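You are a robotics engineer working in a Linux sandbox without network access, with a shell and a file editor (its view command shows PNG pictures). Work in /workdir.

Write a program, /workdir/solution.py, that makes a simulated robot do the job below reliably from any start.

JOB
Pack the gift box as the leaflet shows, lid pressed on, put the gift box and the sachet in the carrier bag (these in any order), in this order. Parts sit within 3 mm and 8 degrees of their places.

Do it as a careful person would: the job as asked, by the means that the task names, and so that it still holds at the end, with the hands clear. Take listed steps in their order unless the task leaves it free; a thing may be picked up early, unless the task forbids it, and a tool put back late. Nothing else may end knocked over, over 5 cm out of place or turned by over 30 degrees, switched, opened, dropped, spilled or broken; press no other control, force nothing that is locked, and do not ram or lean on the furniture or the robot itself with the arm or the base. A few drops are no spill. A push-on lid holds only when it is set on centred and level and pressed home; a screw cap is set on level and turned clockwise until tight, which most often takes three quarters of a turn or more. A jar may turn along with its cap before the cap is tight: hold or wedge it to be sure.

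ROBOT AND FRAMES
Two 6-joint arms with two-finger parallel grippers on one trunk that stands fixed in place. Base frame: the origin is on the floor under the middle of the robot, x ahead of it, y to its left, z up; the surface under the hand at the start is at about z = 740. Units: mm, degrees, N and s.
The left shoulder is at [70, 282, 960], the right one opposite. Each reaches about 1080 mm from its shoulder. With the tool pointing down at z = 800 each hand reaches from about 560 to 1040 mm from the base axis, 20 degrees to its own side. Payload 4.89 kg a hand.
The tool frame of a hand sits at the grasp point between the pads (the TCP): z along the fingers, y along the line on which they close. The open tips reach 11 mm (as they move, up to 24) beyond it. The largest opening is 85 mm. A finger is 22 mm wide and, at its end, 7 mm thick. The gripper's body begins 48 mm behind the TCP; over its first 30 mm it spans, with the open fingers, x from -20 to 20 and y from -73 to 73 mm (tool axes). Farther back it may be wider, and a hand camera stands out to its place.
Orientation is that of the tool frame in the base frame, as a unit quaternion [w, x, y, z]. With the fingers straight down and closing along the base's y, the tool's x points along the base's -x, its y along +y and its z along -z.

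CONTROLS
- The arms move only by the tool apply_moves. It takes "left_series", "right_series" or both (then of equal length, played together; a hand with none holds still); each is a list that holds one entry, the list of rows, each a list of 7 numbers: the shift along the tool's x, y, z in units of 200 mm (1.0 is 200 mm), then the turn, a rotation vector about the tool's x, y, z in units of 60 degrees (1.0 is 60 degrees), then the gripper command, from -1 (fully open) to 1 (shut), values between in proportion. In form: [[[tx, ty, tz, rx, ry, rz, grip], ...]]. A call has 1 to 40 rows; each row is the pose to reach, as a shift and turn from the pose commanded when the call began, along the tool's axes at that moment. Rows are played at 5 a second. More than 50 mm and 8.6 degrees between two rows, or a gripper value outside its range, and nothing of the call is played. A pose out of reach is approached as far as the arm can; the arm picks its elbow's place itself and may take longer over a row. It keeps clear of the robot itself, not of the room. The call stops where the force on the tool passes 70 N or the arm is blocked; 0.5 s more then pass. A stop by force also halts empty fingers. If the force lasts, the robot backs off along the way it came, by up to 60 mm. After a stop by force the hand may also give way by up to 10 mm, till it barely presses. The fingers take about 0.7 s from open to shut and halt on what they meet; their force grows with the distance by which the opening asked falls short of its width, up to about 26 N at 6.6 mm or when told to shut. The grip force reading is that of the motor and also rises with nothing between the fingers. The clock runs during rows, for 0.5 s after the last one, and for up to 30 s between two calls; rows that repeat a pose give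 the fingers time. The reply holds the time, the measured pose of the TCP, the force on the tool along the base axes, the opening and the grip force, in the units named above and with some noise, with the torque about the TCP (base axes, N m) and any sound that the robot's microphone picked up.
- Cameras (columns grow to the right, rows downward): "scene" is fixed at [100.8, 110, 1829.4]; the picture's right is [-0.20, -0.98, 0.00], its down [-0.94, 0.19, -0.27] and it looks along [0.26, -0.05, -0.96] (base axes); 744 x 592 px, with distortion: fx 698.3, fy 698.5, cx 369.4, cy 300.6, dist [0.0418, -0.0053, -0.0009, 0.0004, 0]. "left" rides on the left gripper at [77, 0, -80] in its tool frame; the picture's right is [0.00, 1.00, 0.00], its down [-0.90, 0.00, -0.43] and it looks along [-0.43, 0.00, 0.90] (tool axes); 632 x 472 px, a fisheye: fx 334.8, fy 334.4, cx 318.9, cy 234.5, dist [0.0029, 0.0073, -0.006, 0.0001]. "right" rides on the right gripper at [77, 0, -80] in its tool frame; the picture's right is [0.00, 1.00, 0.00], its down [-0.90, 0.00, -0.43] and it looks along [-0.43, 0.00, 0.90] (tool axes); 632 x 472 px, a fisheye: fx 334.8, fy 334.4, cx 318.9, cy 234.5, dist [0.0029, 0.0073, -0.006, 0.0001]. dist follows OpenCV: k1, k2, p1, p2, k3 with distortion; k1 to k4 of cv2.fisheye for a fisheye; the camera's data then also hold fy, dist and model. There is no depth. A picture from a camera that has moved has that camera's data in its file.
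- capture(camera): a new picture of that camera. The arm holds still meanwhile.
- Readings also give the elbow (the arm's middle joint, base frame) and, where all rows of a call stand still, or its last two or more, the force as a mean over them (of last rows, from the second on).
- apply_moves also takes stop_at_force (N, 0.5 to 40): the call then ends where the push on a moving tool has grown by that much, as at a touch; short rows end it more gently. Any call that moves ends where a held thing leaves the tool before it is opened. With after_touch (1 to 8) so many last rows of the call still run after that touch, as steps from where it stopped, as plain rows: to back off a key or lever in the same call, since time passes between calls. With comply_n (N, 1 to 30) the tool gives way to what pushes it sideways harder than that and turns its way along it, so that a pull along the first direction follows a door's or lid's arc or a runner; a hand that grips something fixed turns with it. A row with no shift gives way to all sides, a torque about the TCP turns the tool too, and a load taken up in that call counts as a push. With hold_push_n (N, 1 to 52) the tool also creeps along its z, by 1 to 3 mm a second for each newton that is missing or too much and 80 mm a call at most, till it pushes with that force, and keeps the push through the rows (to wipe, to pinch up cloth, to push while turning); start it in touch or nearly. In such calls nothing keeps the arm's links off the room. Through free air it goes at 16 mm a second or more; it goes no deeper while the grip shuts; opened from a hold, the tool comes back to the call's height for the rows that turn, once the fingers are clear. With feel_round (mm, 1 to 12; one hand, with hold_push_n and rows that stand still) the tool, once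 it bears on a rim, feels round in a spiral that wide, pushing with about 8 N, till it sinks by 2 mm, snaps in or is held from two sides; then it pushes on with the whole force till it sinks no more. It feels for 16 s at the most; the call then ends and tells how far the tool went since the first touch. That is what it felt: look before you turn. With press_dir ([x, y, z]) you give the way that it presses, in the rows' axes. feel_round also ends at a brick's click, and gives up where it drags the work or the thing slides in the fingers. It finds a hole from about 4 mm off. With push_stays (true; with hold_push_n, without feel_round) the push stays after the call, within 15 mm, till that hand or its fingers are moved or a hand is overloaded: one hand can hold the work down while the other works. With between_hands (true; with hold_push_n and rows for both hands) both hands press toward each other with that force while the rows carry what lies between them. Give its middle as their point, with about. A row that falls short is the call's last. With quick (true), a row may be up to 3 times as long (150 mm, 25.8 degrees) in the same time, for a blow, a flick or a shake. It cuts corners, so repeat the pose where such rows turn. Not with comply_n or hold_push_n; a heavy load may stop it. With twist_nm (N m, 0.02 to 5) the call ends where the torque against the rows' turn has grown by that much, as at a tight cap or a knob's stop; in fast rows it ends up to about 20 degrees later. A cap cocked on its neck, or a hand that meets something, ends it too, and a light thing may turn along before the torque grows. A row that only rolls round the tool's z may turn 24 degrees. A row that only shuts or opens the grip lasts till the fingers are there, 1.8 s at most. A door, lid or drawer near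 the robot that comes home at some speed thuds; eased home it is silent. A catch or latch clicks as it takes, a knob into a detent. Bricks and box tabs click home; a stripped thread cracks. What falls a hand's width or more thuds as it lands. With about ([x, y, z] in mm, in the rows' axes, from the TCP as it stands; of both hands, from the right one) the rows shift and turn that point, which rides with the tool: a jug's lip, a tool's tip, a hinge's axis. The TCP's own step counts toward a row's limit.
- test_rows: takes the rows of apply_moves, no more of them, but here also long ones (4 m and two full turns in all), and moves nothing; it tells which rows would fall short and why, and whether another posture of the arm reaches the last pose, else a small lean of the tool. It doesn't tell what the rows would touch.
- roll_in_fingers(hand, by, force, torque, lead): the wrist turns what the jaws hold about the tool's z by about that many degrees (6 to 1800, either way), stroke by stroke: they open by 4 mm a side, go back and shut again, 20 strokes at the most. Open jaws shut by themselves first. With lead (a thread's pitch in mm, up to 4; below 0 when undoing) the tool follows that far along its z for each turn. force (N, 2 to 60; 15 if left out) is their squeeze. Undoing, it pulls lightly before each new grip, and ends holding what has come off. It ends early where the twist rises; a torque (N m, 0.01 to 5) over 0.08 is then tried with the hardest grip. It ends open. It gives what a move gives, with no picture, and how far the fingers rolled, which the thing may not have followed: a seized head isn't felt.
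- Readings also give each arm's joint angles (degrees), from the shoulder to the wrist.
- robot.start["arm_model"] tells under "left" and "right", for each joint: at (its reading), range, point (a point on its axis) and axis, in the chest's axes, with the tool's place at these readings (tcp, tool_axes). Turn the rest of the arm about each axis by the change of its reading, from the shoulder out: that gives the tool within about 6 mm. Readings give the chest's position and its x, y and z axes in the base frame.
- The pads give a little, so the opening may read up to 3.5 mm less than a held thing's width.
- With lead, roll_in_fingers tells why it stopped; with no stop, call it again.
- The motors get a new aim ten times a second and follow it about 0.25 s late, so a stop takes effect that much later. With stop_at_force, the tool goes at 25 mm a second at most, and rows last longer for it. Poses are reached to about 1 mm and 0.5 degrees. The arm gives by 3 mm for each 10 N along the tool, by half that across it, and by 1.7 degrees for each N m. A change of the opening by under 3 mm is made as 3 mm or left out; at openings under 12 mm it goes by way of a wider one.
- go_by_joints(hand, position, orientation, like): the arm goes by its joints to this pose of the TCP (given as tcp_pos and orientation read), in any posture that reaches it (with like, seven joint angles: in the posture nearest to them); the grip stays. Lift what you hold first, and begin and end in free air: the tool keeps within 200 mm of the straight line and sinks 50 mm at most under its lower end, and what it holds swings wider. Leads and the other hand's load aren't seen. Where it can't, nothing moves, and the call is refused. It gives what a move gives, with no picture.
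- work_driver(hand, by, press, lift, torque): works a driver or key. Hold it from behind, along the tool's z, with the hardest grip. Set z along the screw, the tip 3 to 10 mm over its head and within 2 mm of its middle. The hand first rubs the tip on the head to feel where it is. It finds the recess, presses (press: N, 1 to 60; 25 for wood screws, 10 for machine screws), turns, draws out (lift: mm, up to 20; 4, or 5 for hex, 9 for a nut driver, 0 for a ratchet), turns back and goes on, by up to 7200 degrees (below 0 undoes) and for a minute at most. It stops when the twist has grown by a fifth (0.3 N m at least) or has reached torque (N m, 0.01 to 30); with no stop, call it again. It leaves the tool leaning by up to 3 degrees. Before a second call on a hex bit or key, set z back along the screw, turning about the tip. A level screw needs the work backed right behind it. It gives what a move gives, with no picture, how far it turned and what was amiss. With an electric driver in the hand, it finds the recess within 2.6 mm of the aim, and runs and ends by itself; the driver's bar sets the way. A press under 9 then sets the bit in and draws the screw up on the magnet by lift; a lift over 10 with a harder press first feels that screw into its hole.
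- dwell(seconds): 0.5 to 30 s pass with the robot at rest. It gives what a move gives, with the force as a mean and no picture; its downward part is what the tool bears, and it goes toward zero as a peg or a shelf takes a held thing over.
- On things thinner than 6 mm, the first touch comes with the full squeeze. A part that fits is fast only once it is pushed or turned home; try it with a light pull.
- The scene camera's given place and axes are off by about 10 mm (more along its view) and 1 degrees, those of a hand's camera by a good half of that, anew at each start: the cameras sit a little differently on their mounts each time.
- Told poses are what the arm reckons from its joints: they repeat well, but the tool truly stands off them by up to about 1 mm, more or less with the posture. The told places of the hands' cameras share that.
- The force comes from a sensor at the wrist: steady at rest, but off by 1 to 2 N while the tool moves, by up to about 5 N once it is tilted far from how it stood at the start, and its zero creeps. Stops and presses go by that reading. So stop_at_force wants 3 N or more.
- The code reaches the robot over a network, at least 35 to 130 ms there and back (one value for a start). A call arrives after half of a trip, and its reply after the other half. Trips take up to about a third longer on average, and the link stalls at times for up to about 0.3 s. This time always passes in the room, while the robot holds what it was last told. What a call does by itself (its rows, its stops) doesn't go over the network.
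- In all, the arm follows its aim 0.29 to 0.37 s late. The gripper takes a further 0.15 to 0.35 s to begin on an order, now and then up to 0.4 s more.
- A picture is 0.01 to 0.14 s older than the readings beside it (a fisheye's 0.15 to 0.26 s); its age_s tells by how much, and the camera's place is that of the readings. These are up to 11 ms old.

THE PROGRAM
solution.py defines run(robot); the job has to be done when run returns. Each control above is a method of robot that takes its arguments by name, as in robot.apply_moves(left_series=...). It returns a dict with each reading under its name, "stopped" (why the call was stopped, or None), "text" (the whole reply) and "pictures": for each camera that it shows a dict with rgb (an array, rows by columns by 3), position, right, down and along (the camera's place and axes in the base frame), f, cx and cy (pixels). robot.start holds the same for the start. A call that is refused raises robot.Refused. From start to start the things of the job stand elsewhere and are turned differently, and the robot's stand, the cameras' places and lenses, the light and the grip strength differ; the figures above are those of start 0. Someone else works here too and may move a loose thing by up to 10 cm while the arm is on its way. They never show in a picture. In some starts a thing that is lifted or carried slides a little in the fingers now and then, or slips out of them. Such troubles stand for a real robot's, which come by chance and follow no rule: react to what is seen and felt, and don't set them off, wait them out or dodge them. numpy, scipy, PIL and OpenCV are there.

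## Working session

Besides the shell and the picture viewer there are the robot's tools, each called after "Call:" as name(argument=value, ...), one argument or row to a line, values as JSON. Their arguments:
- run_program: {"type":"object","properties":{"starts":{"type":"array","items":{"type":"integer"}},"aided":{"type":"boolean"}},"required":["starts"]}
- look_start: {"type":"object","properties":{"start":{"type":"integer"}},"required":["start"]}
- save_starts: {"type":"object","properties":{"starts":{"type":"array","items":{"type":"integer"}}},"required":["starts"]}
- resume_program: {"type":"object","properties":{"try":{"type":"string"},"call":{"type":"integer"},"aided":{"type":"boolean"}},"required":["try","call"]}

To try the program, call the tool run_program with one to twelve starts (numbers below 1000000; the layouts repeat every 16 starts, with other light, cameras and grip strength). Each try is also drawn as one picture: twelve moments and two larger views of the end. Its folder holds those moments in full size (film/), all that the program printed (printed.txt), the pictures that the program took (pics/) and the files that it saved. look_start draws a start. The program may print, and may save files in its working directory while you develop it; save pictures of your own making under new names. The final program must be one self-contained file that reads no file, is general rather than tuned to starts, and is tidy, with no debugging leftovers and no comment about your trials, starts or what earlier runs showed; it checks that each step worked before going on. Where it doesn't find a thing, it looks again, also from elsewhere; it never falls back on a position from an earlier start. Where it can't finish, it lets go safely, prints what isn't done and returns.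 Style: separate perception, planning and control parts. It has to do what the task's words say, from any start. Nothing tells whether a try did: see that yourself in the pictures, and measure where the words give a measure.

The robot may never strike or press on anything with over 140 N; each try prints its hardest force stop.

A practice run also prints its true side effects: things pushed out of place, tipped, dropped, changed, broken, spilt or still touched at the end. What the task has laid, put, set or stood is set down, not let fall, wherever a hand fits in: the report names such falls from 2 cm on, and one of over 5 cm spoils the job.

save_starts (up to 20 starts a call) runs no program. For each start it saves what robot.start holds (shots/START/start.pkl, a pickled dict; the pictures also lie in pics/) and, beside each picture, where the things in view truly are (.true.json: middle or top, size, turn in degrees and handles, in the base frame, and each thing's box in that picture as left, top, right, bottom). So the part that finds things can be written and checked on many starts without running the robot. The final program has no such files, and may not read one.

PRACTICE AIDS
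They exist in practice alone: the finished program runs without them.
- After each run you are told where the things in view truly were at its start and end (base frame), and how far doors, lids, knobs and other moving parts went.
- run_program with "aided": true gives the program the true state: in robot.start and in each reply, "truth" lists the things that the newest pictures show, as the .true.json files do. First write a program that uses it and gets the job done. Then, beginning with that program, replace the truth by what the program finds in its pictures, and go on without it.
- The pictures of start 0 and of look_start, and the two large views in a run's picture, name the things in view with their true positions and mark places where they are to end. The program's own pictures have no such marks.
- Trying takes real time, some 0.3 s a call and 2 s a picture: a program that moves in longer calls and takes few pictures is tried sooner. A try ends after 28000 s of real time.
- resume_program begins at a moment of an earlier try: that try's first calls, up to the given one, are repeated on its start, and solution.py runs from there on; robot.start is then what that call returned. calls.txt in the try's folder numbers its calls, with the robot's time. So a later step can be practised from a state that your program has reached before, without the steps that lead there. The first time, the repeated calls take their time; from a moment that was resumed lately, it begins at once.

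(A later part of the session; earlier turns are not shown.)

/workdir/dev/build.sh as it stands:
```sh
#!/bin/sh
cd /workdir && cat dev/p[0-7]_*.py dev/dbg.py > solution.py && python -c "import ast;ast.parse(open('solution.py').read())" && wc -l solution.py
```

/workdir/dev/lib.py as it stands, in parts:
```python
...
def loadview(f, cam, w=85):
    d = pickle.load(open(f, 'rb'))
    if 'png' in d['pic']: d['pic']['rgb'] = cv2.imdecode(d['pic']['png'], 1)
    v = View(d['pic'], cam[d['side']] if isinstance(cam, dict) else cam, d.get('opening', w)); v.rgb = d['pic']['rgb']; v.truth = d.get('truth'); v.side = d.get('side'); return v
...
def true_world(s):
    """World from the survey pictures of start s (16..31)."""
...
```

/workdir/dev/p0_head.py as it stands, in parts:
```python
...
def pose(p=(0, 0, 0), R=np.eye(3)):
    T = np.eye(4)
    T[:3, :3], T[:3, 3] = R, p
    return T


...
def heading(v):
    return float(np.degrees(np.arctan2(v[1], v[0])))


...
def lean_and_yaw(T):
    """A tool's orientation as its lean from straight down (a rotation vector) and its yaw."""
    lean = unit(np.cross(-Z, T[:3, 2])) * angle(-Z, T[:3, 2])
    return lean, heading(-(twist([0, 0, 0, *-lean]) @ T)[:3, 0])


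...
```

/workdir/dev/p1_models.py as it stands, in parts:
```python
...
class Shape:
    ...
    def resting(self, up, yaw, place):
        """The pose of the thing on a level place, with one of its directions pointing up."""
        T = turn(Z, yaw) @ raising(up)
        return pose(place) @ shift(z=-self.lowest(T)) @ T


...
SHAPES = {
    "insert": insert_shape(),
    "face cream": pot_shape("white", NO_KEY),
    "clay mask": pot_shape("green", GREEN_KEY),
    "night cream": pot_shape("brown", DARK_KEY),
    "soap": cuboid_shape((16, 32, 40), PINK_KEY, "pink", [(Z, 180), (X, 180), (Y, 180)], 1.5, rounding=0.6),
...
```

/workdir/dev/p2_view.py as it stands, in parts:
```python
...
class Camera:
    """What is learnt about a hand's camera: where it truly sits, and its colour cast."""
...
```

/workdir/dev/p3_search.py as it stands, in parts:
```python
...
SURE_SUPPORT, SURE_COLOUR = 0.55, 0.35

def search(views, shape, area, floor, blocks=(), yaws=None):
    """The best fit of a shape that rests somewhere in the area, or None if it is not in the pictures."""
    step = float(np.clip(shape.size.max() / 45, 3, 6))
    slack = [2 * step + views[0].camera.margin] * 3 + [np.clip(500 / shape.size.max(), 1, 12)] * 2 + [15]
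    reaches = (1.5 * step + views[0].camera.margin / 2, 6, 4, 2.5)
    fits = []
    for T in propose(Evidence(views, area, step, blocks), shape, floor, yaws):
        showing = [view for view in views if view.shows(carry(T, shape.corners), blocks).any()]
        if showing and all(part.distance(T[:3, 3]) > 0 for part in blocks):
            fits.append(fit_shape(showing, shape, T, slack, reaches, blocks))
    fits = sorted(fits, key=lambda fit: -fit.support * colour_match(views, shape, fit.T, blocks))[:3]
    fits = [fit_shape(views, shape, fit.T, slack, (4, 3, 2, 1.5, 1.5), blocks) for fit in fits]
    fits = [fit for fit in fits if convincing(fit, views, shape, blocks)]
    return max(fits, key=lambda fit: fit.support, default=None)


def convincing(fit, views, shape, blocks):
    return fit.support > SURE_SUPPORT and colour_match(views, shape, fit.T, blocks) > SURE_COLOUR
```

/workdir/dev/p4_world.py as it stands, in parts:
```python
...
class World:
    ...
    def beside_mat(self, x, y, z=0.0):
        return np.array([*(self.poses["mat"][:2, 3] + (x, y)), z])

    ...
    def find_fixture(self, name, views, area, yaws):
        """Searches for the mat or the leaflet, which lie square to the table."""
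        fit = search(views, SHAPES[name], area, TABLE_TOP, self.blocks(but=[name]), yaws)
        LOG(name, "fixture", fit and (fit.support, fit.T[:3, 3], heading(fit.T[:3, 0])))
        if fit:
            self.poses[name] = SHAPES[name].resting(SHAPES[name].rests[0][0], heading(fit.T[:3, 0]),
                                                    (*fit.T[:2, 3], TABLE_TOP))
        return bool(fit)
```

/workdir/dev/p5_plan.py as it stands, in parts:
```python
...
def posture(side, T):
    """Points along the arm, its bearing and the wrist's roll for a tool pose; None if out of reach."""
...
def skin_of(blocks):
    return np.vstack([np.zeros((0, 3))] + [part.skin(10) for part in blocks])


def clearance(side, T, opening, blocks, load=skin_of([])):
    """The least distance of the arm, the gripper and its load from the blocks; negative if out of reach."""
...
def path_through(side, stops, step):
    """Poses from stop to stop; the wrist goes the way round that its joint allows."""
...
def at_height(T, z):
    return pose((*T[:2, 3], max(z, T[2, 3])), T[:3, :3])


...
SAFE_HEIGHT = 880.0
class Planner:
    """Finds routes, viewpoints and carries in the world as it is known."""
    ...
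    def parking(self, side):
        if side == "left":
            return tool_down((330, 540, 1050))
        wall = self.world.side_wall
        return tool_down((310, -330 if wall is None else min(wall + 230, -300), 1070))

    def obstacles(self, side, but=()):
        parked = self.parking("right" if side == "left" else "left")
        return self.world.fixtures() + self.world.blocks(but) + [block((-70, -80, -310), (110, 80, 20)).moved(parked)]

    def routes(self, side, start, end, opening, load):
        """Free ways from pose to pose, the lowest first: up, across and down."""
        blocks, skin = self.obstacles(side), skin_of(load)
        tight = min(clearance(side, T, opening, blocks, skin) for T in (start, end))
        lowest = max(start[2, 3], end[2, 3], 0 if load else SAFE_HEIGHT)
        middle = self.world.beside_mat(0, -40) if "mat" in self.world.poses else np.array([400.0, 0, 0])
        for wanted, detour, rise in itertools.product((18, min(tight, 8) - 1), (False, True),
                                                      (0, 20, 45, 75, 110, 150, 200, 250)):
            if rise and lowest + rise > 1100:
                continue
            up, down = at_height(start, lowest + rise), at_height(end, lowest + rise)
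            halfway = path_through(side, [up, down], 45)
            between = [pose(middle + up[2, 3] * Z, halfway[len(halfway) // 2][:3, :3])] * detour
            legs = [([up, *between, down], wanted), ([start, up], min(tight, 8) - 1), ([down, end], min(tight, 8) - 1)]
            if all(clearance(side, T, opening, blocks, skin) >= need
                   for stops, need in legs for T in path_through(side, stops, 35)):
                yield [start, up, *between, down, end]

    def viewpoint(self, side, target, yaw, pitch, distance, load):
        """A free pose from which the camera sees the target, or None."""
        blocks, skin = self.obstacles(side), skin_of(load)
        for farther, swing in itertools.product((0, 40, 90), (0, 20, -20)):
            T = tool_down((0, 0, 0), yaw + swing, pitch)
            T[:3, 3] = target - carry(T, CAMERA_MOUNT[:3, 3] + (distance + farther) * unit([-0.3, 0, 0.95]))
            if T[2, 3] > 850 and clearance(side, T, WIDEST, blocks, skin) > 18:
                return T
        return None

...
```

```bash
cd /workdir; cat dev/p7_job.py
```

```text
# ======================================================================================
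# The job
# ======================================================================================

LOOSE_THINGS = ["box", "insert", "lid", "sachet", "clay mask", "night cream", "soap", "face cream", "tag"]
# How far a part sinks from the first rim that it could meet to its place.
SINKING = {"insert": 14.0, "lid": 34.0}
PECKS = [(0, 0), (0, 0), (1.2, 0), (-1.2, 0), (0, 1.2), (0, -1.2), (2.4, 0), (-2.4, 0)]
LID_FREE_AT = 6.5
BAG_FLOOR, BAG_END = -59.0, 116.5
BOX_IN_BAG = shift(-19, 0, BAG_FLOOR + 25.5)
ABOVE_BAG = 190.0


class Job:
    """The steps of the job in their order; each is checked, and tried again after trouble."""

    def __init__(self, robot):
        self.world = World()
        self.skills = Skills(robot, self.world)
        self.planner = self.skills.planner
        self.bagged = {}
        self.calibrated = set()

    def run(self):
        steps = [("find the things", self.survey)]
        steps += [(f"pack the {name}", functools.partial(self.pack, name)) for name in PLACES]
        steps += [("put the box into the bag", self.bag_box), ("put the sachet into the bag", self.bag_sachet)]
        self.skills.leave_start()
        while steps and self.persist(*steps[0]):
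            steps.pop(0)
        self.withdraw()
        print("Not done: " + ", ".join(title for title, _ in steps) if steps else "The job is done.")

    def persist(self, title, step, tries=7):
        for attempt in range(tries):
            try:
                LOG("=====", title, attempt)
                if attempt:
                    self.skills.back_off()
                    self.look_again(attempt)
                step()
                return True
            except Trouble as trouble:
                print(f"Trying to {title}: {trouble}.")
                LOG("TROUBLE", trouble)
        return False

    def withdraw(self):
        """Puts down what is still held and takes the hands clear."""
        skills = self.skills
        with contextlib.suppress(Trouble):
            skills.back_off()
            if skills.load:
                self.put_aside()
        with contextlib.suppress(Trouble):
            skills.park()

    # ---- Finding the things

    def survey(self):
        world, skills = self.world, self.skills
        if "left" not in self.calibrated:
            skills.use("left")
            views = []
            for y in (330, 190, 50, -90):
                skills.travel(tool_down((360, y, 1000), -90, 15))
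                views.append(skills.look())
            balance_colours(skills.hand.camera, views, [(250, 600), (-100, 350)])
            if not world.find_fixture("mat", views, [(250, 700), (-200, 350)], range(-99, -80, 2)):
                raise Trouble("the mat is not in view")
            for name in ("box", "insert"):
                if not world.find(name, views, world.areas()):
                    raise Trouble(f"the {name} is not in view")
            self.calibrate("left")
            world.find_fixture("mat", views, [(c - 30, c + 30) for c in world.beside_mat(0, 0)[:2]], range(-99, -80, 2))
            self.find_leaflet()
            self.look_again(0)
        self.calibrate("right")
        self.find_bag()

    def calibrate(self, side):
        """Learns where a hand's camera truly sits, from five sides of the box and the insert."""
        world, skills, sign = self.world, self.skills, SIDES[side]
        if side in self.calibrated:
            return
        skills.use(side)
        names = ["insert", "box"]
        middle = np.mean([world.where(name)[:3, 3] for name in names], axis=0)
        views = skills.look_from([(middle, yaw * sign, pitch, distance) for yaw, pitch, distance in
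                                  [(80, 10, 240), (0, 15, 210), (0, -20, 260), (-85, -10, 190), (-85, 15, 270)]])
        camera = skills.hand.camera
        if len(views) < 4:
            raise Trouble("there is no room to look at the box from all sides")
        balance_colours(camera, views, [(c - 150, c + 150) for c in world.beside_mat(0, 0)[:2]])
        poses, supports = calibrate(camera, views, [(SHAPES[name], world.poses[name]) for name in names])
        LOG("calibrated", side, pose_error(camera.correction, np.eye(4)), supports, camera.gain, [T[:3, 3] for T in poses])
        if supports.min() < 0.55:
            camera.correction = np.eye(4)
            raise Trouble("the pictures of the box and the insert do not agree")
        world.poses.update(zip(names, poses))
        camera.margin = 2.0
        self.calibrated.add(side)

    def find_leaflet(self):
        """The leaflet is in the hands' way and tells where the wall is; unseen, it is taken to be near."""
        world, skills = self.world, self.skills
        views = []
        for y in (-100, 60):
            with contextlib.suppress(NoWay):
                skills.travel(pose(world.beside_mat(30, y, 1000)) @ turn(Y, -35) @ tool_down((0, 0, 0), -90, 10))
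                views.append(skills.look())
        x, y, _ = world.beside_mat(260, -140)
        if views:
            world.find_fixture("leaflet", views, [(x - 60, x + 60), (y - 200, y + 200)], [-90])

    def find_bag(self):
        world, skills = self.world, self.skills
        skills.use("right")
        guess = world.last_seen.get("bag", world.beside_mat(15, -430))
        target = np.array([*(world.poses["bag"][:2, 3] if "bag" in world.poses else guess[:2]), TABLE_TOP + 80])
        views = skills.look_from([(target, 90, 25, 330), (target + (0, 60, 0), 90, 30, 300), (target + (0, 40, 0), -90, -5, 330)])
        if not ("bag" in world.poses and world.refit("bag", views)) and not world.find("bag", views, world.areas(target)[1:2]):
            raise Trouble("the bag is not in view")
        if world.poses["bag"][1, 0] < 0:
            world.poses["bag"] = world.poses["bag"] @ turn(Z, 180)
        if world.side_wall is None:
            world.side_wall = world.poses["bag"][1, 3] - 262

    def missing(self):
        held = [self.skills.load.name] if self.skills.load else []
        return [name for name in LOOSE_THINGS if name not in (*self.world.poses, *self.world.packed, *self.bagged, *held)]

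    def look_again(self, attempt):
        """Looks over the table, checks each thing's place and searches for those that are gone."""
        world, skills = self.world, self.skills
        if "left" not in self.calibrated:
            return
        swing = 25 * (attempt % 3) * (-1) ** attempt
        sights = [(world.beside_mat(x, y, MAT_TOP), yaw + swing, pitch, 310) for x, y, yaw, pitch in
                  [(0, -130, -90, 15), (0, 40, -90, 10), (20, 230, -90, 10), (40, 220, 0, -5), (0, -60, 0, 0), (40, 150, 80, 5)]]
        views = []
        for side in sorted(self.calibrated, key=lambda side: side != skills.hand.side)[:1 if skills.load else 2]:
            skills.use(side)
            views += skills.look_from(sights)
            for name in LOOSE_THINGS:
                if name in world.poses and not world.refit(name, views):
                    world.forget(name)
            for name in self.missing():
                world.find(name, views, world.areas(world.likely_place(name)))
            if not self.missing():
                break

    # ---- Carrying

    def bring(self, name, goal):
        """Takes a thing and, if need be, sets it down on the way; returns the carry that ends at the goal."""
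        world, skills, planner = self.world, self.skills, self.planner
        if skills.load and skills.load.name != name:
            self.put_aside()
        for _ in range(5):
            if skills.load:
                start = {(skills.hand.side, skills.load.grasp): Hold(skills.hand.T @ skills.load.T, 0.0)}
            else:
                start = planner.resting_holds(name, world.where(name))
            transfers = planner.transfers(name, start, goal())
            LOG(name, "transfers", [(t.side, round(t.cost, 1), t.final) for t in transfers[:4]])
            if not transfers:
                self.make_room(name, goal)
                continue
            transfer = min(transfers[:20], key=lambda t: t.cost + 0.8 * (t.side != skills.hand.side))
            if not skills.load:
                skills.pick(name, transfer)
            if transfer.final:
                return transfer
            skills.set_down(transfer.end)
        raise Trouble(f"there is no way to bring the {name} to its place")

    def make_room(self, name, goal):
        raise Trouble(f"there is no room to take the {name}")

    def put_aside(self):
        skills = self.skills
        start = {(skills.hand.side, skills.load.grasp): Hold(skills.hand.T @ skills.load.T, 0.0)}
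        transfers = [transfer for stage in self.planner.stages(skills.load.name) for transfer in links(start, stage)]
        if not transfers:
            raise Trouble(f"there is no free place for the {skills.load.name}")
        skills.set_down(min(transfers, key=lambda transfer: transfer.cost).end)

    # ---- Packing

    def pack(self, name):
        world, skills = self.world, self.skills
        world.where("box")
        transfer = self.bring(name, lambda: self.planner.seat_holds(name))
        place = inverse(world.poses["box"]) @ transfer.end
        self.lower_into_box(name, place)
        if name == "lid":
            snapped = skills.hand.heard("snap") or skills.hand.press(15) or skills.hand.press(24)
            LOG("snapped", snapped)
        skills.let_go()
        skills.hand.fingers(70)
        if name == "insert" and place[0, 0] < 0:
            world.poses["box"] = world.poses["box"] @ turn(Z, 180)
        error = world.seat_error(name, [skills.look()])
        if name == "lid":
            world.poses["box"] = world.poses["box"] @ shift(z=16.5)
        world.set_packed(world.packed + [name])

    def lower_into_box(self, name, place):
        """Aims the load by sight and lowers it by feel; where it meets a rim, tries a little to one side."""
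        world, skills, hand = self.world, self.skills, self.skills.hand
        sinking = SINKING.get(name, 24.0)

        def aim(x, y, z):
            return world.poses["box"] @ shift(x, y, z) @ place @ inverse(skills.load.T)

        toward_robot = -np.sign(world.poses["box"][0, 1])
        looks = [(75 * toward_robot, 36), (40 * toward_robot, 14)] if name == "lid" else [(0, 55), (0, 6)]
        for attempt, (x, y) in enumerate(PECKS):
            views = []
            for aside, above in looks * (attempt < 2):
                (hand.glide if views else skills.travel)(aim(0, aside, sinking + above))
                views.append(skills.look())
                skills.measure_load(views[-1])
                skills.measure("box", views)
            for _ in range(2):
                hand.glide(aim(x, y, sinking + (8 if name == "lid" else 3)), 15)
            LOG("aim error", pose_error(hand.T, aim(x, y, sinking + (8 if name == "lid" else 3))))
            short = hand.feel(aim(x, y, -4), 4.5) - 4
            LOG(name, "PECK", attempt, "short %.1f" % short)
            skills.check_load()
            if short < (LID_FREE_AT if name == "lid" else 3.0):
                return
            hand.glide(aim(x, y, sinking + 6), 10)
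        self.put_aside()
        raise Trouble(f"the {name} does not go into its place")

    # ---- Bagging

    def lower_into_bag(self, name, place, tolerance):
        world, skills = self.world, self.skills
        if not skills.load:
            self.find_bag()

        def goal():
            poses = [world.where("bag") @ place @ flip for flip in world.shapes[name].symmetries]
            holds = [self.planner.holds([T], SEATING_GRASPS[name], [name, "bag"], ABOVE_BAG) for T in poses]
            if name == "box":
                return next(h for T, h in zip(poses, holds) if (T @ SEATING_GRASPS[name][0].T)[1, 0] > 0)
            return self.planner.holds(poses, SEATING_GRASPS[name], [name, "bag"], ABOVE_BAG)

        transfer = self.bring(name, goal)
        hand, place = skills.hand, inverse(world.poses["bag"]) @ transfer.end

        def aim(z):
            return shift(z=z) @ world.poses["bag"] @ place @ inverse(skills.load.T)

        skills.travel(aim(ABOVE_BAG))
        view = skills.look()
        skills.measure_load(view)
        skills.measure("bag", [view])
        for _ in range(2):
            hand.glide(aim(ABOVE_BAG))
        short = hand.feel(aim(-6), 3.5, 4) - 6
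        LOG(name, "BAG short %.1f" % short)
        if short > tolerance:
            hand.glide(aim(ABOVE_BAG), 10)
            raise Trouble(f"the {name} met something on its way into the bag")
        skills.check_load()

    def bag_box(self):
        world, skills = self.world, self.skills
        self.lower_into_bag("box", BOX_IN_BAG, 6)
        self.bagged["box"] = inverse(world.poses["bag"]) @ skills.let_go(32)
        skills.hand.fingers(0)
        skills.hand.glide(at_height(skills.hand.T, 1010), 15)

    def bag_sachet(self):
        world, skills = self.world, self.skills
        gap = (self.bagged["box"][0, 3] + 95 + BAG_END) / 2
        self.lower_into_bag("sachet", shift(gap, 0, BAG_FLOOR + 47.5) @ turn(Z, 90), 12)
        self.bagged["sachet"] = inverse(world.poses["bag"]) @ skills.let_go(60)
        skills.hand.glide(at_height(skills.hand.T, 1010), 15)
        skills.hand.fingers(WIDEST)
        skills.look()
        self.find_bag()


def run(robot):
    Job(robot).run()
```

```bash
cd /workdir; cut -c1-200 runs/011_start37/log.txt | head -80; cat runs/011_start37/printed.txt | head; head -60 runs/011_start37/calls.txt | cut -c1-200
```

```text
#1 t3.7 left  [330.2, 540.2, 1049.9] F [0.2, -0.6, -0.1] w 85.2 0.2  
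#2 t7.7 right  [309.4, -329.5, 1070.3] F [-0.1, 0.6, 0.0] w 85.2 0.0  
===== find the things 0
#4 t13.5 left  [360.0, 330.4, 999.8] F [0.5, 0.0, 0.2] w 85.2 0.0  
#5 capture left
#7 t15.9 left  [359.8, 189.6, 1000.0] F [0.2, 0.7, 0.0] w 85.2 0.1  
#8 capture left
#10 t18.0 left  [360.3, 50.0, 999.6] F [0.5, 0.3, -0.1] w 85.2 0.0  
#11 capture left
#13 t20.3 left  [359.2, -90.3, 999.8] F [0.9, 0.3, -0.3] w 85.2 0.0  
#14 capture left
mat fixture None
TROUBLE the mat is not in view
===== find the things 1
#16 t25.0 left  [360.3, 330.8, 999.3] F [0.5, -0.1, -0.1] w 85.2 0.0  
#17 capture left
#19 t27.3 left  [360.3, 189.1, 1000.0] F [0.7, 0.5, -0.2] w 85.2 0.2  
#20 capture left
#22 t29.4 left  [359.8, 50.5, 1000.1] F [0.5, 0.8, -0.3] w 85.2 0.2  
#23 capture left
#25 t31.8 left  [360.1, -89.8, 1000.4] F [0.6, 0.6, -0.1] w 85.2 0.1  
#26 capture left
mat fixture None
TROUBLE the mat is not in view
===== find the things 2
#28 t36.3 left  [360.1, 330.0, 1000.4] F [0.6, 0.0, 0.0] w 85.2 0.0  
#29 capture left
#31 t38.6 left  [360.2, 189.8, 999.4] F [0.5, 0.5, -0.3] w 85.2 0.1  
#32 capture left
#34 t40.9 left  [359.7, 50.1, 1000.1] F [0.5, 0.6, 0.0] w 85.2 0.2  
#35 capture left
#37 t43.2 left  [359.9, -90.2, 1000.1] F [0.6, 0.9, 0.0] w 85.2 0.0  
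#38 capture left
mat fixture None
TROUBLE the mat is not in view
===== find the things 3
#40 t47.9 left  [360.3, 330.0, 999.0] F [0.5, -0.1, -0.2] w 85.2 0.0  
#41 capture left
#43 t50.2 left  [360.1, 190.0, 1001.0] F [0.4, 0.7, 0.1] w 85.2 0.1  
#44 capture left
#46 t52.6 left  [359.7, 50.1, 999.9] F [0.6, 0.7, 0.1] w 85.2 0.1  
#47 capture left
#49 t54.9 left  [360.3, -90.2, 999.8] F [0.7, 0.7, 0.0] w 85.2 0.1  
#50 capture left
mat fixture None
TROUBLE the mat is not in view
===== find the things 4
#52 t59.5 left  [360.1, 330.0, 999.5] F [0.4, -0.4, -0.3] w 85.2 0.0  
#53 capture left
#55 t61.9 left  [359.8, 189.8, 1000.7] F [0.3, 0.6, -0.1] w 85.2 0.1  
#56 capture left
#58 t64.2 left  [359.7, 50.3, 999.7] F [0.6, 0.3, 0.0] w 85.2 0.1  
#59 capture left
#61 t66.7 left  [360.4, -90.1, 999.8] F [0.9, 0.3, 0.1] w 85.2 0.1  
#62 capture left
mat fixture None
TROUBLE the mat is not in view
===== find the things 5
#64 t71.3 left  [359.6, 330.1, 1000.7] F [0.8, -0.3, 0.0] w 85.2 0.1  
#65 capture left
#67 t73.7 left  [359.9, 190.4, 999.9] F [0.7, 0.5, -0.3] w 85.2 0.1  
#68 capture left
#70 t76.0 left  [360.1, 49.1, 999.0] F [0.7, 0.3, -0.1] w 85.2 0.1  
#71 capture left
#73 t78.3 left  [359.8, -89.7, 1000.6] F [0.9, 0.4, 0.2] w 85.2 0.0  
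#74 capture left
mat fixture (0.5530014903127575, array([397.75,  47.52, 749.79]), -92.96578169357852)
box refit 4 [0.93, 0.94, 0.94] 432 col 0.99 moved [ 1.91 -0.3  -5.35 -0.64 -0.08 -0.28] at [499.81   0.22 755.  ] tilt 0.0
insert refit 4 [0.91, 0.75, 0.75] 928 col 1.02 moved [-0. -0.  0.  0.  0. -0.] at [387.85 -43.58 763.65] tilt 0.9
#76 t88.0 left  [437.8, -4.4, 1000.1] F [-0.1, -0.6, -0.4] w 85.2 0.2  
#77 t91.5 left  [449.2, 8.0, 904.9] F [0.2, -0.4, 0.1] w 85.2 0.1  
#78 capture left
#80 t97.1 left  [488.0, -21.1, 872.4] F [0.3, -0.2, -0.1] w 85.2 0.0  
#81 capture left
#83 t100.2 left  [384.7, -21.1, 917.5] F [0.4, 0.2, -0.2] w 85.2 0.0  
#84 capture left
#86 t106.2 left  [444.1, -23.8, 862.0] F [0.0, -0.4, 0.1] w 85.2 0.1  
#87 capture left
#89 t109.0 left  [447.5, -62.8, 932.0] F [0.8, 0.5, 0.0] w 85.2 0.0  
#90 capture left
Trying to find the things: the mat is not in view.
Trying to find the things: the mat is not in view.
Trying to find the things: the mat is not in view.
Trying to find the things: the mat is not in view.
Trying to find the things: the mat is not in view.
Trying to find the things: there is no room to look at the box from all sides.
Trying to find the things: there is no free way for the right hand.
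Not done: find the things, pack the insert, pack the face cream, pack the clay mask, pack the night cream, pack the soap, pack the tag, pack the lid, put the box into the bag, put the sachet into the bag
1 3.7 s apply_moves
2 7.7 s apply_moves
3 7.8 s test_rows
4 13.5 s apply_moves
5 13.6 s capture
6 13.7 s test_rows
7 15.9 s apply_moves
8 15.9 s capture
9 16.0 s test_rows
10 18.0 s apply_moves
11 18.1 s capture
12 18.2 s test_rows
13 20.3 s apply_moves
14 20.4 s capture
15 20.8 s test_rows
16 25.0 s apply_moves
17 25.1 s capture
18 25.2 s test_rows
19 27.3 s apply_moves
20 27.4 s capture
21 27.5 s test_rows
22 29.4 s apply_moves
23 29.5 s capture
24 29.6 s test_rows
25 31.8 s apply_moves
26 31.9 s capture
27 32.3 s test_rows
28 36.3 s apply_moves
29 36.4 s capture
30 36.5 s test_rows
31 38.6 s apply_moves
32 38.7 s capture
33 38.8 s test_rows
34 40.9 s apply_moves
35 41.0 s capture
36 41.1 s test_rows
37 43.2 s apply_moves
38 43.3 s capture
39 43.8 s test_rows
40 47.9 s apply_moves
41 48.0 s capture
42 48.1 s test_rows
43 50.2 s apply_moves
44 50.3 s capture
45 50.4 s test_rows
46 52.6 s apply_moves
47 52.6 s capture
48 52.8 s test_rows
49 54.9 s apply_moves
50 55.0 s capture
51 55.4 s test_rows
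52 59.5 s apply_moves
53 59.6 s capture
54 59.7 s test_rows
55 61.9 s apply_moves
56 61.9 s capture
57 62.0 s test_rows
58 64.2 s apply_moves
59 64.3 s capture
60 64.4 s test_rows
```

```bash
cd /workdir; cut -c1-200 runs/011_start37/log.txt | sed -n '81,140p'; sed -n '88,200p' runs/011_start37/calls.txt | cut -c1-100 | tr '\n' ';'
```

```text
calibrated left [ 0.55 -4.27  4.56  0.04 -0.18  0.08] [0.95 0.95 0.9  0.94 0.95] [0.96 0.99 1.1 ] [array([387.45, -39.56, 757.76]), array([497.36,   4.22, 754.57])]
mat fixture None
#92 t111.5 left  [411.9, -120.5, 959.2] F [0.8, 0.2, 0.4] w 85.2 0.1  
#93 capture left
#95 t114.3 left  [397.4, 66.4, 960.9] F [0.4, -0.4, 0.1] w 85.2 0.0  
#96 capture left
#98 t117.1 left  [417.8, 256.6, 961.8] F [0.4, -0.5, 0.2] w 85.2 0.1  
#99 capture left
#101 t122.7 left  [402.3, 267.3, 959.3] F [0.6, -0.4, -0.1] w 85.2 0.2  
#102 capture left
#104 t126.1 left  [381.9, -12.4, 961.4] F [0.4, 0.2, -0.3] w 85.2 0.1  
#105 capture left
#107 t131.0 left  [437.8, 200.0, 961.8] F [0.0, -0.9, -0.3] w 85.2 0.1  
#108 capture left
box refit 6 [0.74, 0.83, 0.83] 1202 col 0.93 moved [-0.55 -0.32  0.44  0.01  0.1   0.27] at [496.82   3.9  755.01] tilt 0.0
insert refit 6 [0.79, 0.87, 0.87] 1743 col 0.97 moved [-0.29 -0.09  0.24  0.05  0.06  0.18] at [387.16 -39.64 758.  ] tilt 0.0
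lid refit 6 [0.71, 0.79, 0.79] 664 col 0.93 moved [-0.07 -0.01 -0.14  0.15  0.15 -0.03] at [ 285.55 -127.39  766.4 ] tilt 0.0
sachet refit 6 [0.71, 0.78, 0.78] 437 col 0.95 moved [-0.04  0.03  0.45  0.42  0.17  0.03] at [424.77 296.8  793.5 ] tilt 0.0
clay mask refit 6 [0.68, 0.74, 0.75] 726 col 0.95 moved [ 0.28 -0.07 -1.08 -0.2   0.39 -0.29] at [518.3  174.39 765.81] tilt 0.0
night cream refit 6 [0.7, 0.73, 0.74] 636 col 0.89 moved [-0.71  0.24 -1.89 -0.66 -0.81  0.09] at [284.17 253.69 765.8 ] tilt 0.0
soap refit 6 [0.81, 0.85, 0.85] 553 col 1.02 moved [ 0.31  0.19 -1.4  -0.07 -0.68 -0.18] at [536.75 298.54 765.7 ] tilt 0.0
face cream refit 6 [0.7, 0.77, 0.77] 392 col 0.93 moved [-0.36  0.44 -1.59  0.43  0.85 -0.49] at [334.19 337.03 759.8 ] tilt 0.0
tag refit 6 [0.64, 0.67, 0.67] 679 col 0.88 moved [ 0.07  0.29 -1.62 -2.75  0.73  0.1 ] at [389.52 104.96 766.  ] tilt 0.0
#110 t147.9 left  [331.1, 540.2, 1050.3] F [0.8, -0.8, -0.1] w 85.2 0.0  
#112 t152.9 right  [383.6, -18.0, 913.5] F [0.4, 0.5, 0.1] w 85.2 0.1  
#113 capture right
#115 t158.9 right  [441.6, -15.8, 859.3] F [0.5, -0.1, 0.3] w 85.2 0.0  
#116 capture right
#118 t161.6 right  [445.5, 23.4, 929.8] F [0.4, -0.2, -0.3] w 85.2 0.0  
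#119 capture right
TROUBLE there is no room to look at the box from all sides
===== find the things 6
TROUBLE there is no free way for the right hand
real 136
88 106.4 s test_rows;89 109.0 s apply_moves;90 109.0 s capture;91 109.6 s test_rows;92 111.5 s apply_moves;93 111.6 s capture;94 111.7 s test_rows;95 114.3 s apply_moves;96 114.4 s capture;97 114.6 s test_rows;98 117.1 s apply_moves;99 117.2 s capture;100 117.3 s test_rows;101 122.7 s apply_moves;102 122.8 s capture;103 122.9 s test_rows;104 126.1 s apply_moves;105 126.1 s capture;106 126.3 s test_rows;107 131.0 s apply_moves;108 131.1 s capture;109 142.7 s test_rows;110 147.9 s apply_moves;111 148.6 s test_rows;112 152.9 s apply_moves;113 153.0 s capture;114 153.2 s test_rows;115 158.9 s apply_moves;116 159.0 s capture;117 159.1 s test_rows;118 161.6 s apply_moves;119 161.7 s capture;
```

```bash
cd /workdir; cat > /tmp/t10.py <<'EOF'
exec(open('/workdir/dev/lib.py').read())
w = true_world(21)
for n in ('bag','leaflet'): w.poses.pop(n)
w.side_wall=None
print(w.poses['mat'][:3,3], heading(w.poses['mat'][:3,0]))
w.poses['mat']=SHAPES['mat'].resting(Z,-93,(397.75,47.52,740))
cams={'left':Camera(),'right':Camera()}
v=loadview('runs/011_start37/v119.pkl',cams)
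start=v.tool; print(start[:3,3], lean_and_yaw(start))
P=Planner(w); end=P.parking('right')
print(len(list(P.routes('right',start,end,85,[]))))
blocks=P.obstacles('right')
for T in path_through('right',[start,at_height(start,1070),end],35):
    a=posture('right',T)
    cs=[clearance('right',T,85,[b]) for b in blocks]
    print(T[:3,3],round(lean_and_yaw(T)[1]), a and round(a.roll), round(min(cs)), int(np.argmin(cs)))
for k,b in enumerate(blocks[:10]): print(k,b.T[:3,3]-b.half,b.T[:3,3]+b.half)
print([ (t['name'],t['centre']) for t in (v.truth or [])])
EOF
python /tmp/t10.py
```

```text
[397.  50. 743.] -92.99999999990699
[444.82  24.87 926.25] (array([-14.97,   1.25,   0.  ]), 84.96001807066678)
0
[444.82  24.87 934.21] 85 -44 47 6
[444.82  24.87 954.75] 85 -44 31 6
[444.82  24.87 982.83] 85 -44 13 6
[ 444.82   24.87 1013.42] 85 -44 2 6
[ 444.82   24.87 1041.5 ] 85 -44 1 6
[ 444.82   24.87 1062.04] 85 -44 1 6
[ 444.82   24.87 1070.  ] 85 -44 1 6
[ 443.84   22.29 1070.  ] 84 -43 3 6
[ 441.05   14.93 1070.  ] 83 -42 7 6
[ 436.63    3.31 1070.  ] 80 -40 14 6
[ 430.8   -12.04 1070.  ] 76 -37 23 6
[ 423.76  -30.58 1070.  ] 72 -34 31 6
[ 415.7   -51.79 1070.  ] 67 -31 39 6
[ 406.84  -75.12 1070.  ] 61 -27 48 6
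[ 397.36 -100.05 1070.  ] 55 -24 58 6
[ 387.49 -126.04 1070.  ] 49 -20 68 6
[ 377.41 -152.57 1070.  ] 42 -17 79 6
[ 367.33 -179.09 1070.  ] 36 -14 89 6
[ 357.46 -205.09 1070.  ] 30 -12 87 2
[ 347.99 -230.02 1070.  ] 24 -10 86 2
[ 339.12 -253.35 1070.  ] 18 -9 85 2
[ 331.07 -274.55 1070.  ] 13 -9 82 2
[ 324.02 -293.09 1070.  ] 9 -9 82 2
[ 318.19 -308.44 1070.  ] 5 -9 83 2
[ 313.77 -320.06 1070.  ] 2 -10 84 2
[ 310.98 -327.43 1070.  ] 1 -10 84 2
[ 310. -330. 1070.] 0 -10 84 2
0 [ -100. -1500.     0.] [1500. 1500.  740.]
1 [ 325.75 -255.48  871.05] [945.75  70.52 875.05]
2 [ 327.75 -552.48    0.  ] [ 507.75 -237.48  975.  ]
3 [137.75 -82.48 740.  ] [657.75 177.52 746.  ]
4 [373.64  93.97 746.  ] [407.64 111.97 762.  ]
5 [  729.75 -1500.       0.  ] [1500. 1500. 2500.]
6 [  520.75 -1500.    1275.  ] [1500. 1500. 2500.]
7 [  197.75 -1500.       0.  ] [1500.   -622.48 2500.  ]
8 [197.75 497.52   0.  ] [1500. 1500.  830.]
9 [400.46 -23.48 745.99] [590.46  34.52 763.99]
[]
```

```bash
cd /workdir; python - <<'EOF'
import re
def sub(f,a,b,n=1):
    s=open(f).read(); assert a in s,(f,a); open(f,'w').write(s.replace(a,b,n))
s=open('dev/p5_plan.py').read()
i=s.index('    def routes('); j=s.index('    def viewpoint(')
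s=s[:i]+'''    def routes(self, side, start, end, opening, load):
        """Free ways from pose to pose, the shortest first: to some height, across, and on to the end."""
        blocks, skin = self.obstacles(side), skin_of(load)
        tight = min(8, *(clearance(side, T, opening, blocks, skin) for T in (start, end))) - 1
        lowest = max(min(start[2, 3], end[2, 3]), 0 if load else SAFE_HEIGHT)
        heights = [lowest + rise for rise in (0, 20, 45, 75, 110, 150, 200, 250) if not rise or lowest + rise < 1100]
        middle = self.world.beside_mat(-40, -40) if "mat" in self.world.poses else np.array([380.0, 0, 0])

        def free(stops, need):
            return all(clearance(side, T, opening, blocks, skin) >= need for T in path_through(side, stops, 35))

        for wanted, detour, height in itertools.product((18, tight), (False, True), heights):
            up, down = (at_height(T, height if detour else max(height, T[2, 3])) for T in (start, end))
            halfway = path_through(side, [up, down], 45)
            across = [up, *[pose(middle + height * Z, halfway[len(halfway) // 2][:3, :3])] * detour, down]
            if free([start, up], tight) and free([down, end], tight) and free(across, wanted):
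                yield [start, *across, end]

'''+s[j:]
s=s.replace('''    return pose((*T[:2, 3], max(z, T[2, 3])), T[:3, :3])''','''    return pose((*T[:2, 3], z), T[:3, :3])''')
open('dev/p5_plan.py','w').write(s)
sub('dev/p3_search.py','def search(views, shape, area, floor, blocks=(), yaws=None):','def search(views, shape, area, floor, blocks=(), yaws=None, support=SURE_SUPPORT):')
sub('dev/p3_search.py','if convincing(fit, views, shape, blocks)]','if convincing(fit, views, shape, blocks, support)]')
sub('dev/p3_search.py','''def convincing(fit, views, shape, blocks):
    return fit.support > SURE_SUPPORT and''','''def convincing(fit, views, shape, blocks, support=SURE_SUPPORT):
    return fit.support > support and''')
sub('dev/p4_world.py','self.blocks(but=[name]), yaws)','self.blocks(but=[name]), yaws, 0.3)')
EOF
grep -n "at_height" dev/p*.py; python /tmp/t10.py | head -3; sh dev/build.sh
```

```text
dev/p5_plan.py:84:def at_height(T, z):
dev/p5_plan.py:192:            up, down = (at_height(T, height if detour else max(height, T[2, 3])) for T in (start, end))
dev/p7_job.py:279:        skills.hand.glide(at_height(skills.hand.T, 1010), 15)
dev/p7_job.py:286:        skills.hand.glide(at_height(skills.hand.T, 1010), 15)
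[397.  50. 743.] -92.99999999990699
[444.82  24.87 926.25] (array([-14.97,   1.25,   0.  ]), 84.96001807066678)
6
1834 solution.py
```

Call:
run_program(
  starts=[3,5],
  aided=true,
)

```text
start 3: the program ran to its end; ended at 710 s after 441 calls; force stops 0; side effects: none; picture: runs/012_start3/film.png
truly, at the start (base frame, mm): gift box middle [601.0, -104.0, 755.0], turned 83.0 degrees; black box insert middle [504.0, -123.0, 758.0], turned -92.0 degrees; mini face cream pot middle [388.0, 38.0, 766.0], turned 48.0 degrees; mini clay mask pot middle [530.0, 159.0, 766.0], turned 30.0 degrees; mini night cream pot middle [443.0, 99.0, 766.0], turned -102.0 degrees; pink guest soap middle [599.0, 65.0, 766.0], turned 64.0 degrees; small thank-you tag middle [503.0, 22.0, 766.0], turned -92.0 degrees; gold box lid middle [382.0, -151.0, 767.0], turned -102.0 degrees; carrier bag middle [531.0, -472.0, 802.0]; sachet middle [614.0, 175.0, 794.0], turned -86.0 degrees
truly, at the end (base frame, mm): gift box middle [474.0, 149.0, 755.0], turned 44.0 degrees; black box insert middle [474.0, 149.0, 762.0], turned -135.0 degrees; mini face cream pot middle [522.0, 195.0, 770.0], turned 45.0 degrees; mini clay mask pot middle [492.0, 166.0, 770.0], turned 34.0 degrees; mini night cream pot middle [462.0, 136.0, 770.0], turned -100.0 degrees; pink guest soap middle [437.0, 111.0, 770.0], turned 45.0 degrees; small thank-you tag middle [420.0, 94.0, 770.0], turned 135.0 degrees; gold box lid middle [474.0, 149.0, 776.0], turned -136.0 degrees; carrier bag middle [531.0, -472.0, 802.0]; sachet middle [614.0, 175.0, 794.0], turned -86.0 degrees; red tape gun middle [540.0, 577.0, 769.0], turned 10.0 degrees; white carton right bottom flap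 middle [439.0, 808.0, 744.0], turned to -0.0 degrees (shut 90.0, open 0.0); white carton back bottom flap middle [435.0, 844.0, 751.0], turned to 0.0 degrees (shut 90.0, open 0.0)
truly, parts that move: white carton right bottom flap turns from 90 (shut) to 0 (open) degrees: -0 at the start, -0 to -0 on the way, -0 at the end; white carton back bottom flap turns from 90 (shut) to 0 (open) degrees: 0 at the start, 0 to 0 on the way, 0 at the end; white carton right wall turns from 90 (shut) to 0 (open) degrees: 2 at the start, 2 to 2 on the way, 2 at the end
Trying to pack the night cream: the night cream is not where it was.
Trying to put the box into the bag: there is no free way for the right hand.
Trying to put the box into the bag: the bag is not where it was.
Trying to put the box into the bag: the bag is not to be seen.
Trying to put the box into the bag: the bag is not to be seen.
Trying to put the box into the bag: the bag is not to be seen.
Trying to put the box into the bag: the bag is not to be seen.
Trying to put the box into the bag: the bag is not to be seen.
Not done: put the box into the bag, put the sachet into the bag

start 5: the program ran to its end; ended at 401 s after 248 calls; force stops 0; side effects: none; picture: runs/012_start5/film.png
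truly, at the start (base frame, mm): gift box middle [497.0, 5.0, 755.0], turned 81.0 degrees; black box insert middle [388.0, -39.0, 758.0], turned -93.0 degrees; mini face cream pot middle [334.0, 337.0, 760.0], turned -135.0 degrees; mini clay mask pot middle [518.0, 175.0, 766.0], turned 166.0 degrees; mini night cream pot middle [284.0, 253.0, 766.0], turned -40.0 degrees; pink guest soap middle [536.0, 300.0, 766.0], turned -108.0 degrees; small thank-you tag middle [390.0, 106.0, 766.0], turned -93.0 degrees; gold box lid middle [286.0, -127.0, 767.0], turned -95.0 degrees; carrier bag middle [431.0, -372.0, 802.0]; sachet middle [424.0, 297.0, 794.0], turned 152.0 degrees; lip balm leaflet middle [639.0, 25.0, 1480.0], turned -90.0 degrees; travel set leaflet middle [744.0, 25.0, 1480.0], turned -90.0 degrees
truly, at the end (base frame, mm): gift box middle [497.0, 5.0, 755.0], turned 81.0 degrees; black box insert middle [388.0, -39.0, 758.0], turned -93.0 degrees; mini face cream pot middle [334.0, 337.0, 760.0], turned -135.0 degrees; mini clay mask pot middle [518.0, 175.0, 766.0], turned 166.0 degrees; mini night cream pot middle [284.0, 253.0, 766.0], turned -40.0 degrees; pink guest soap middle [536.0, 300.0, 766.0], turned -108.0 degrees; small thank-you tag middle [390.0, 106.0, 766.0], turned -93.0 degrees; gold box lid middle [286.0, -127.0, 767.0], turned -95.0 degrees; carrier bag middle [431.0, -372.0, 802.0]; sachet middle [424.0, 297.0, 794.0], turned 152.0 degrees; red tape gun middle [440.0, 677.0, 769.0], turned 10.0 degrees
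Trying to find the things: the bag is not in view.
Trying to find the things: the bag is not in view.
Trying to find the things: the bag is not in view.
Trying to find the things: the bag is not in view.
Trying to find the things: the bag is not in view.
Trying to find the things: the bag is not in view.
Trying to find the things: the bag is not in view.
Not done: find the things, pack the insert, pack the face cream, pack the clay mask, pack the night cream, pack the soap, pack the tag, pack the lid, put the box into the bag, put the sachet into the bag
```

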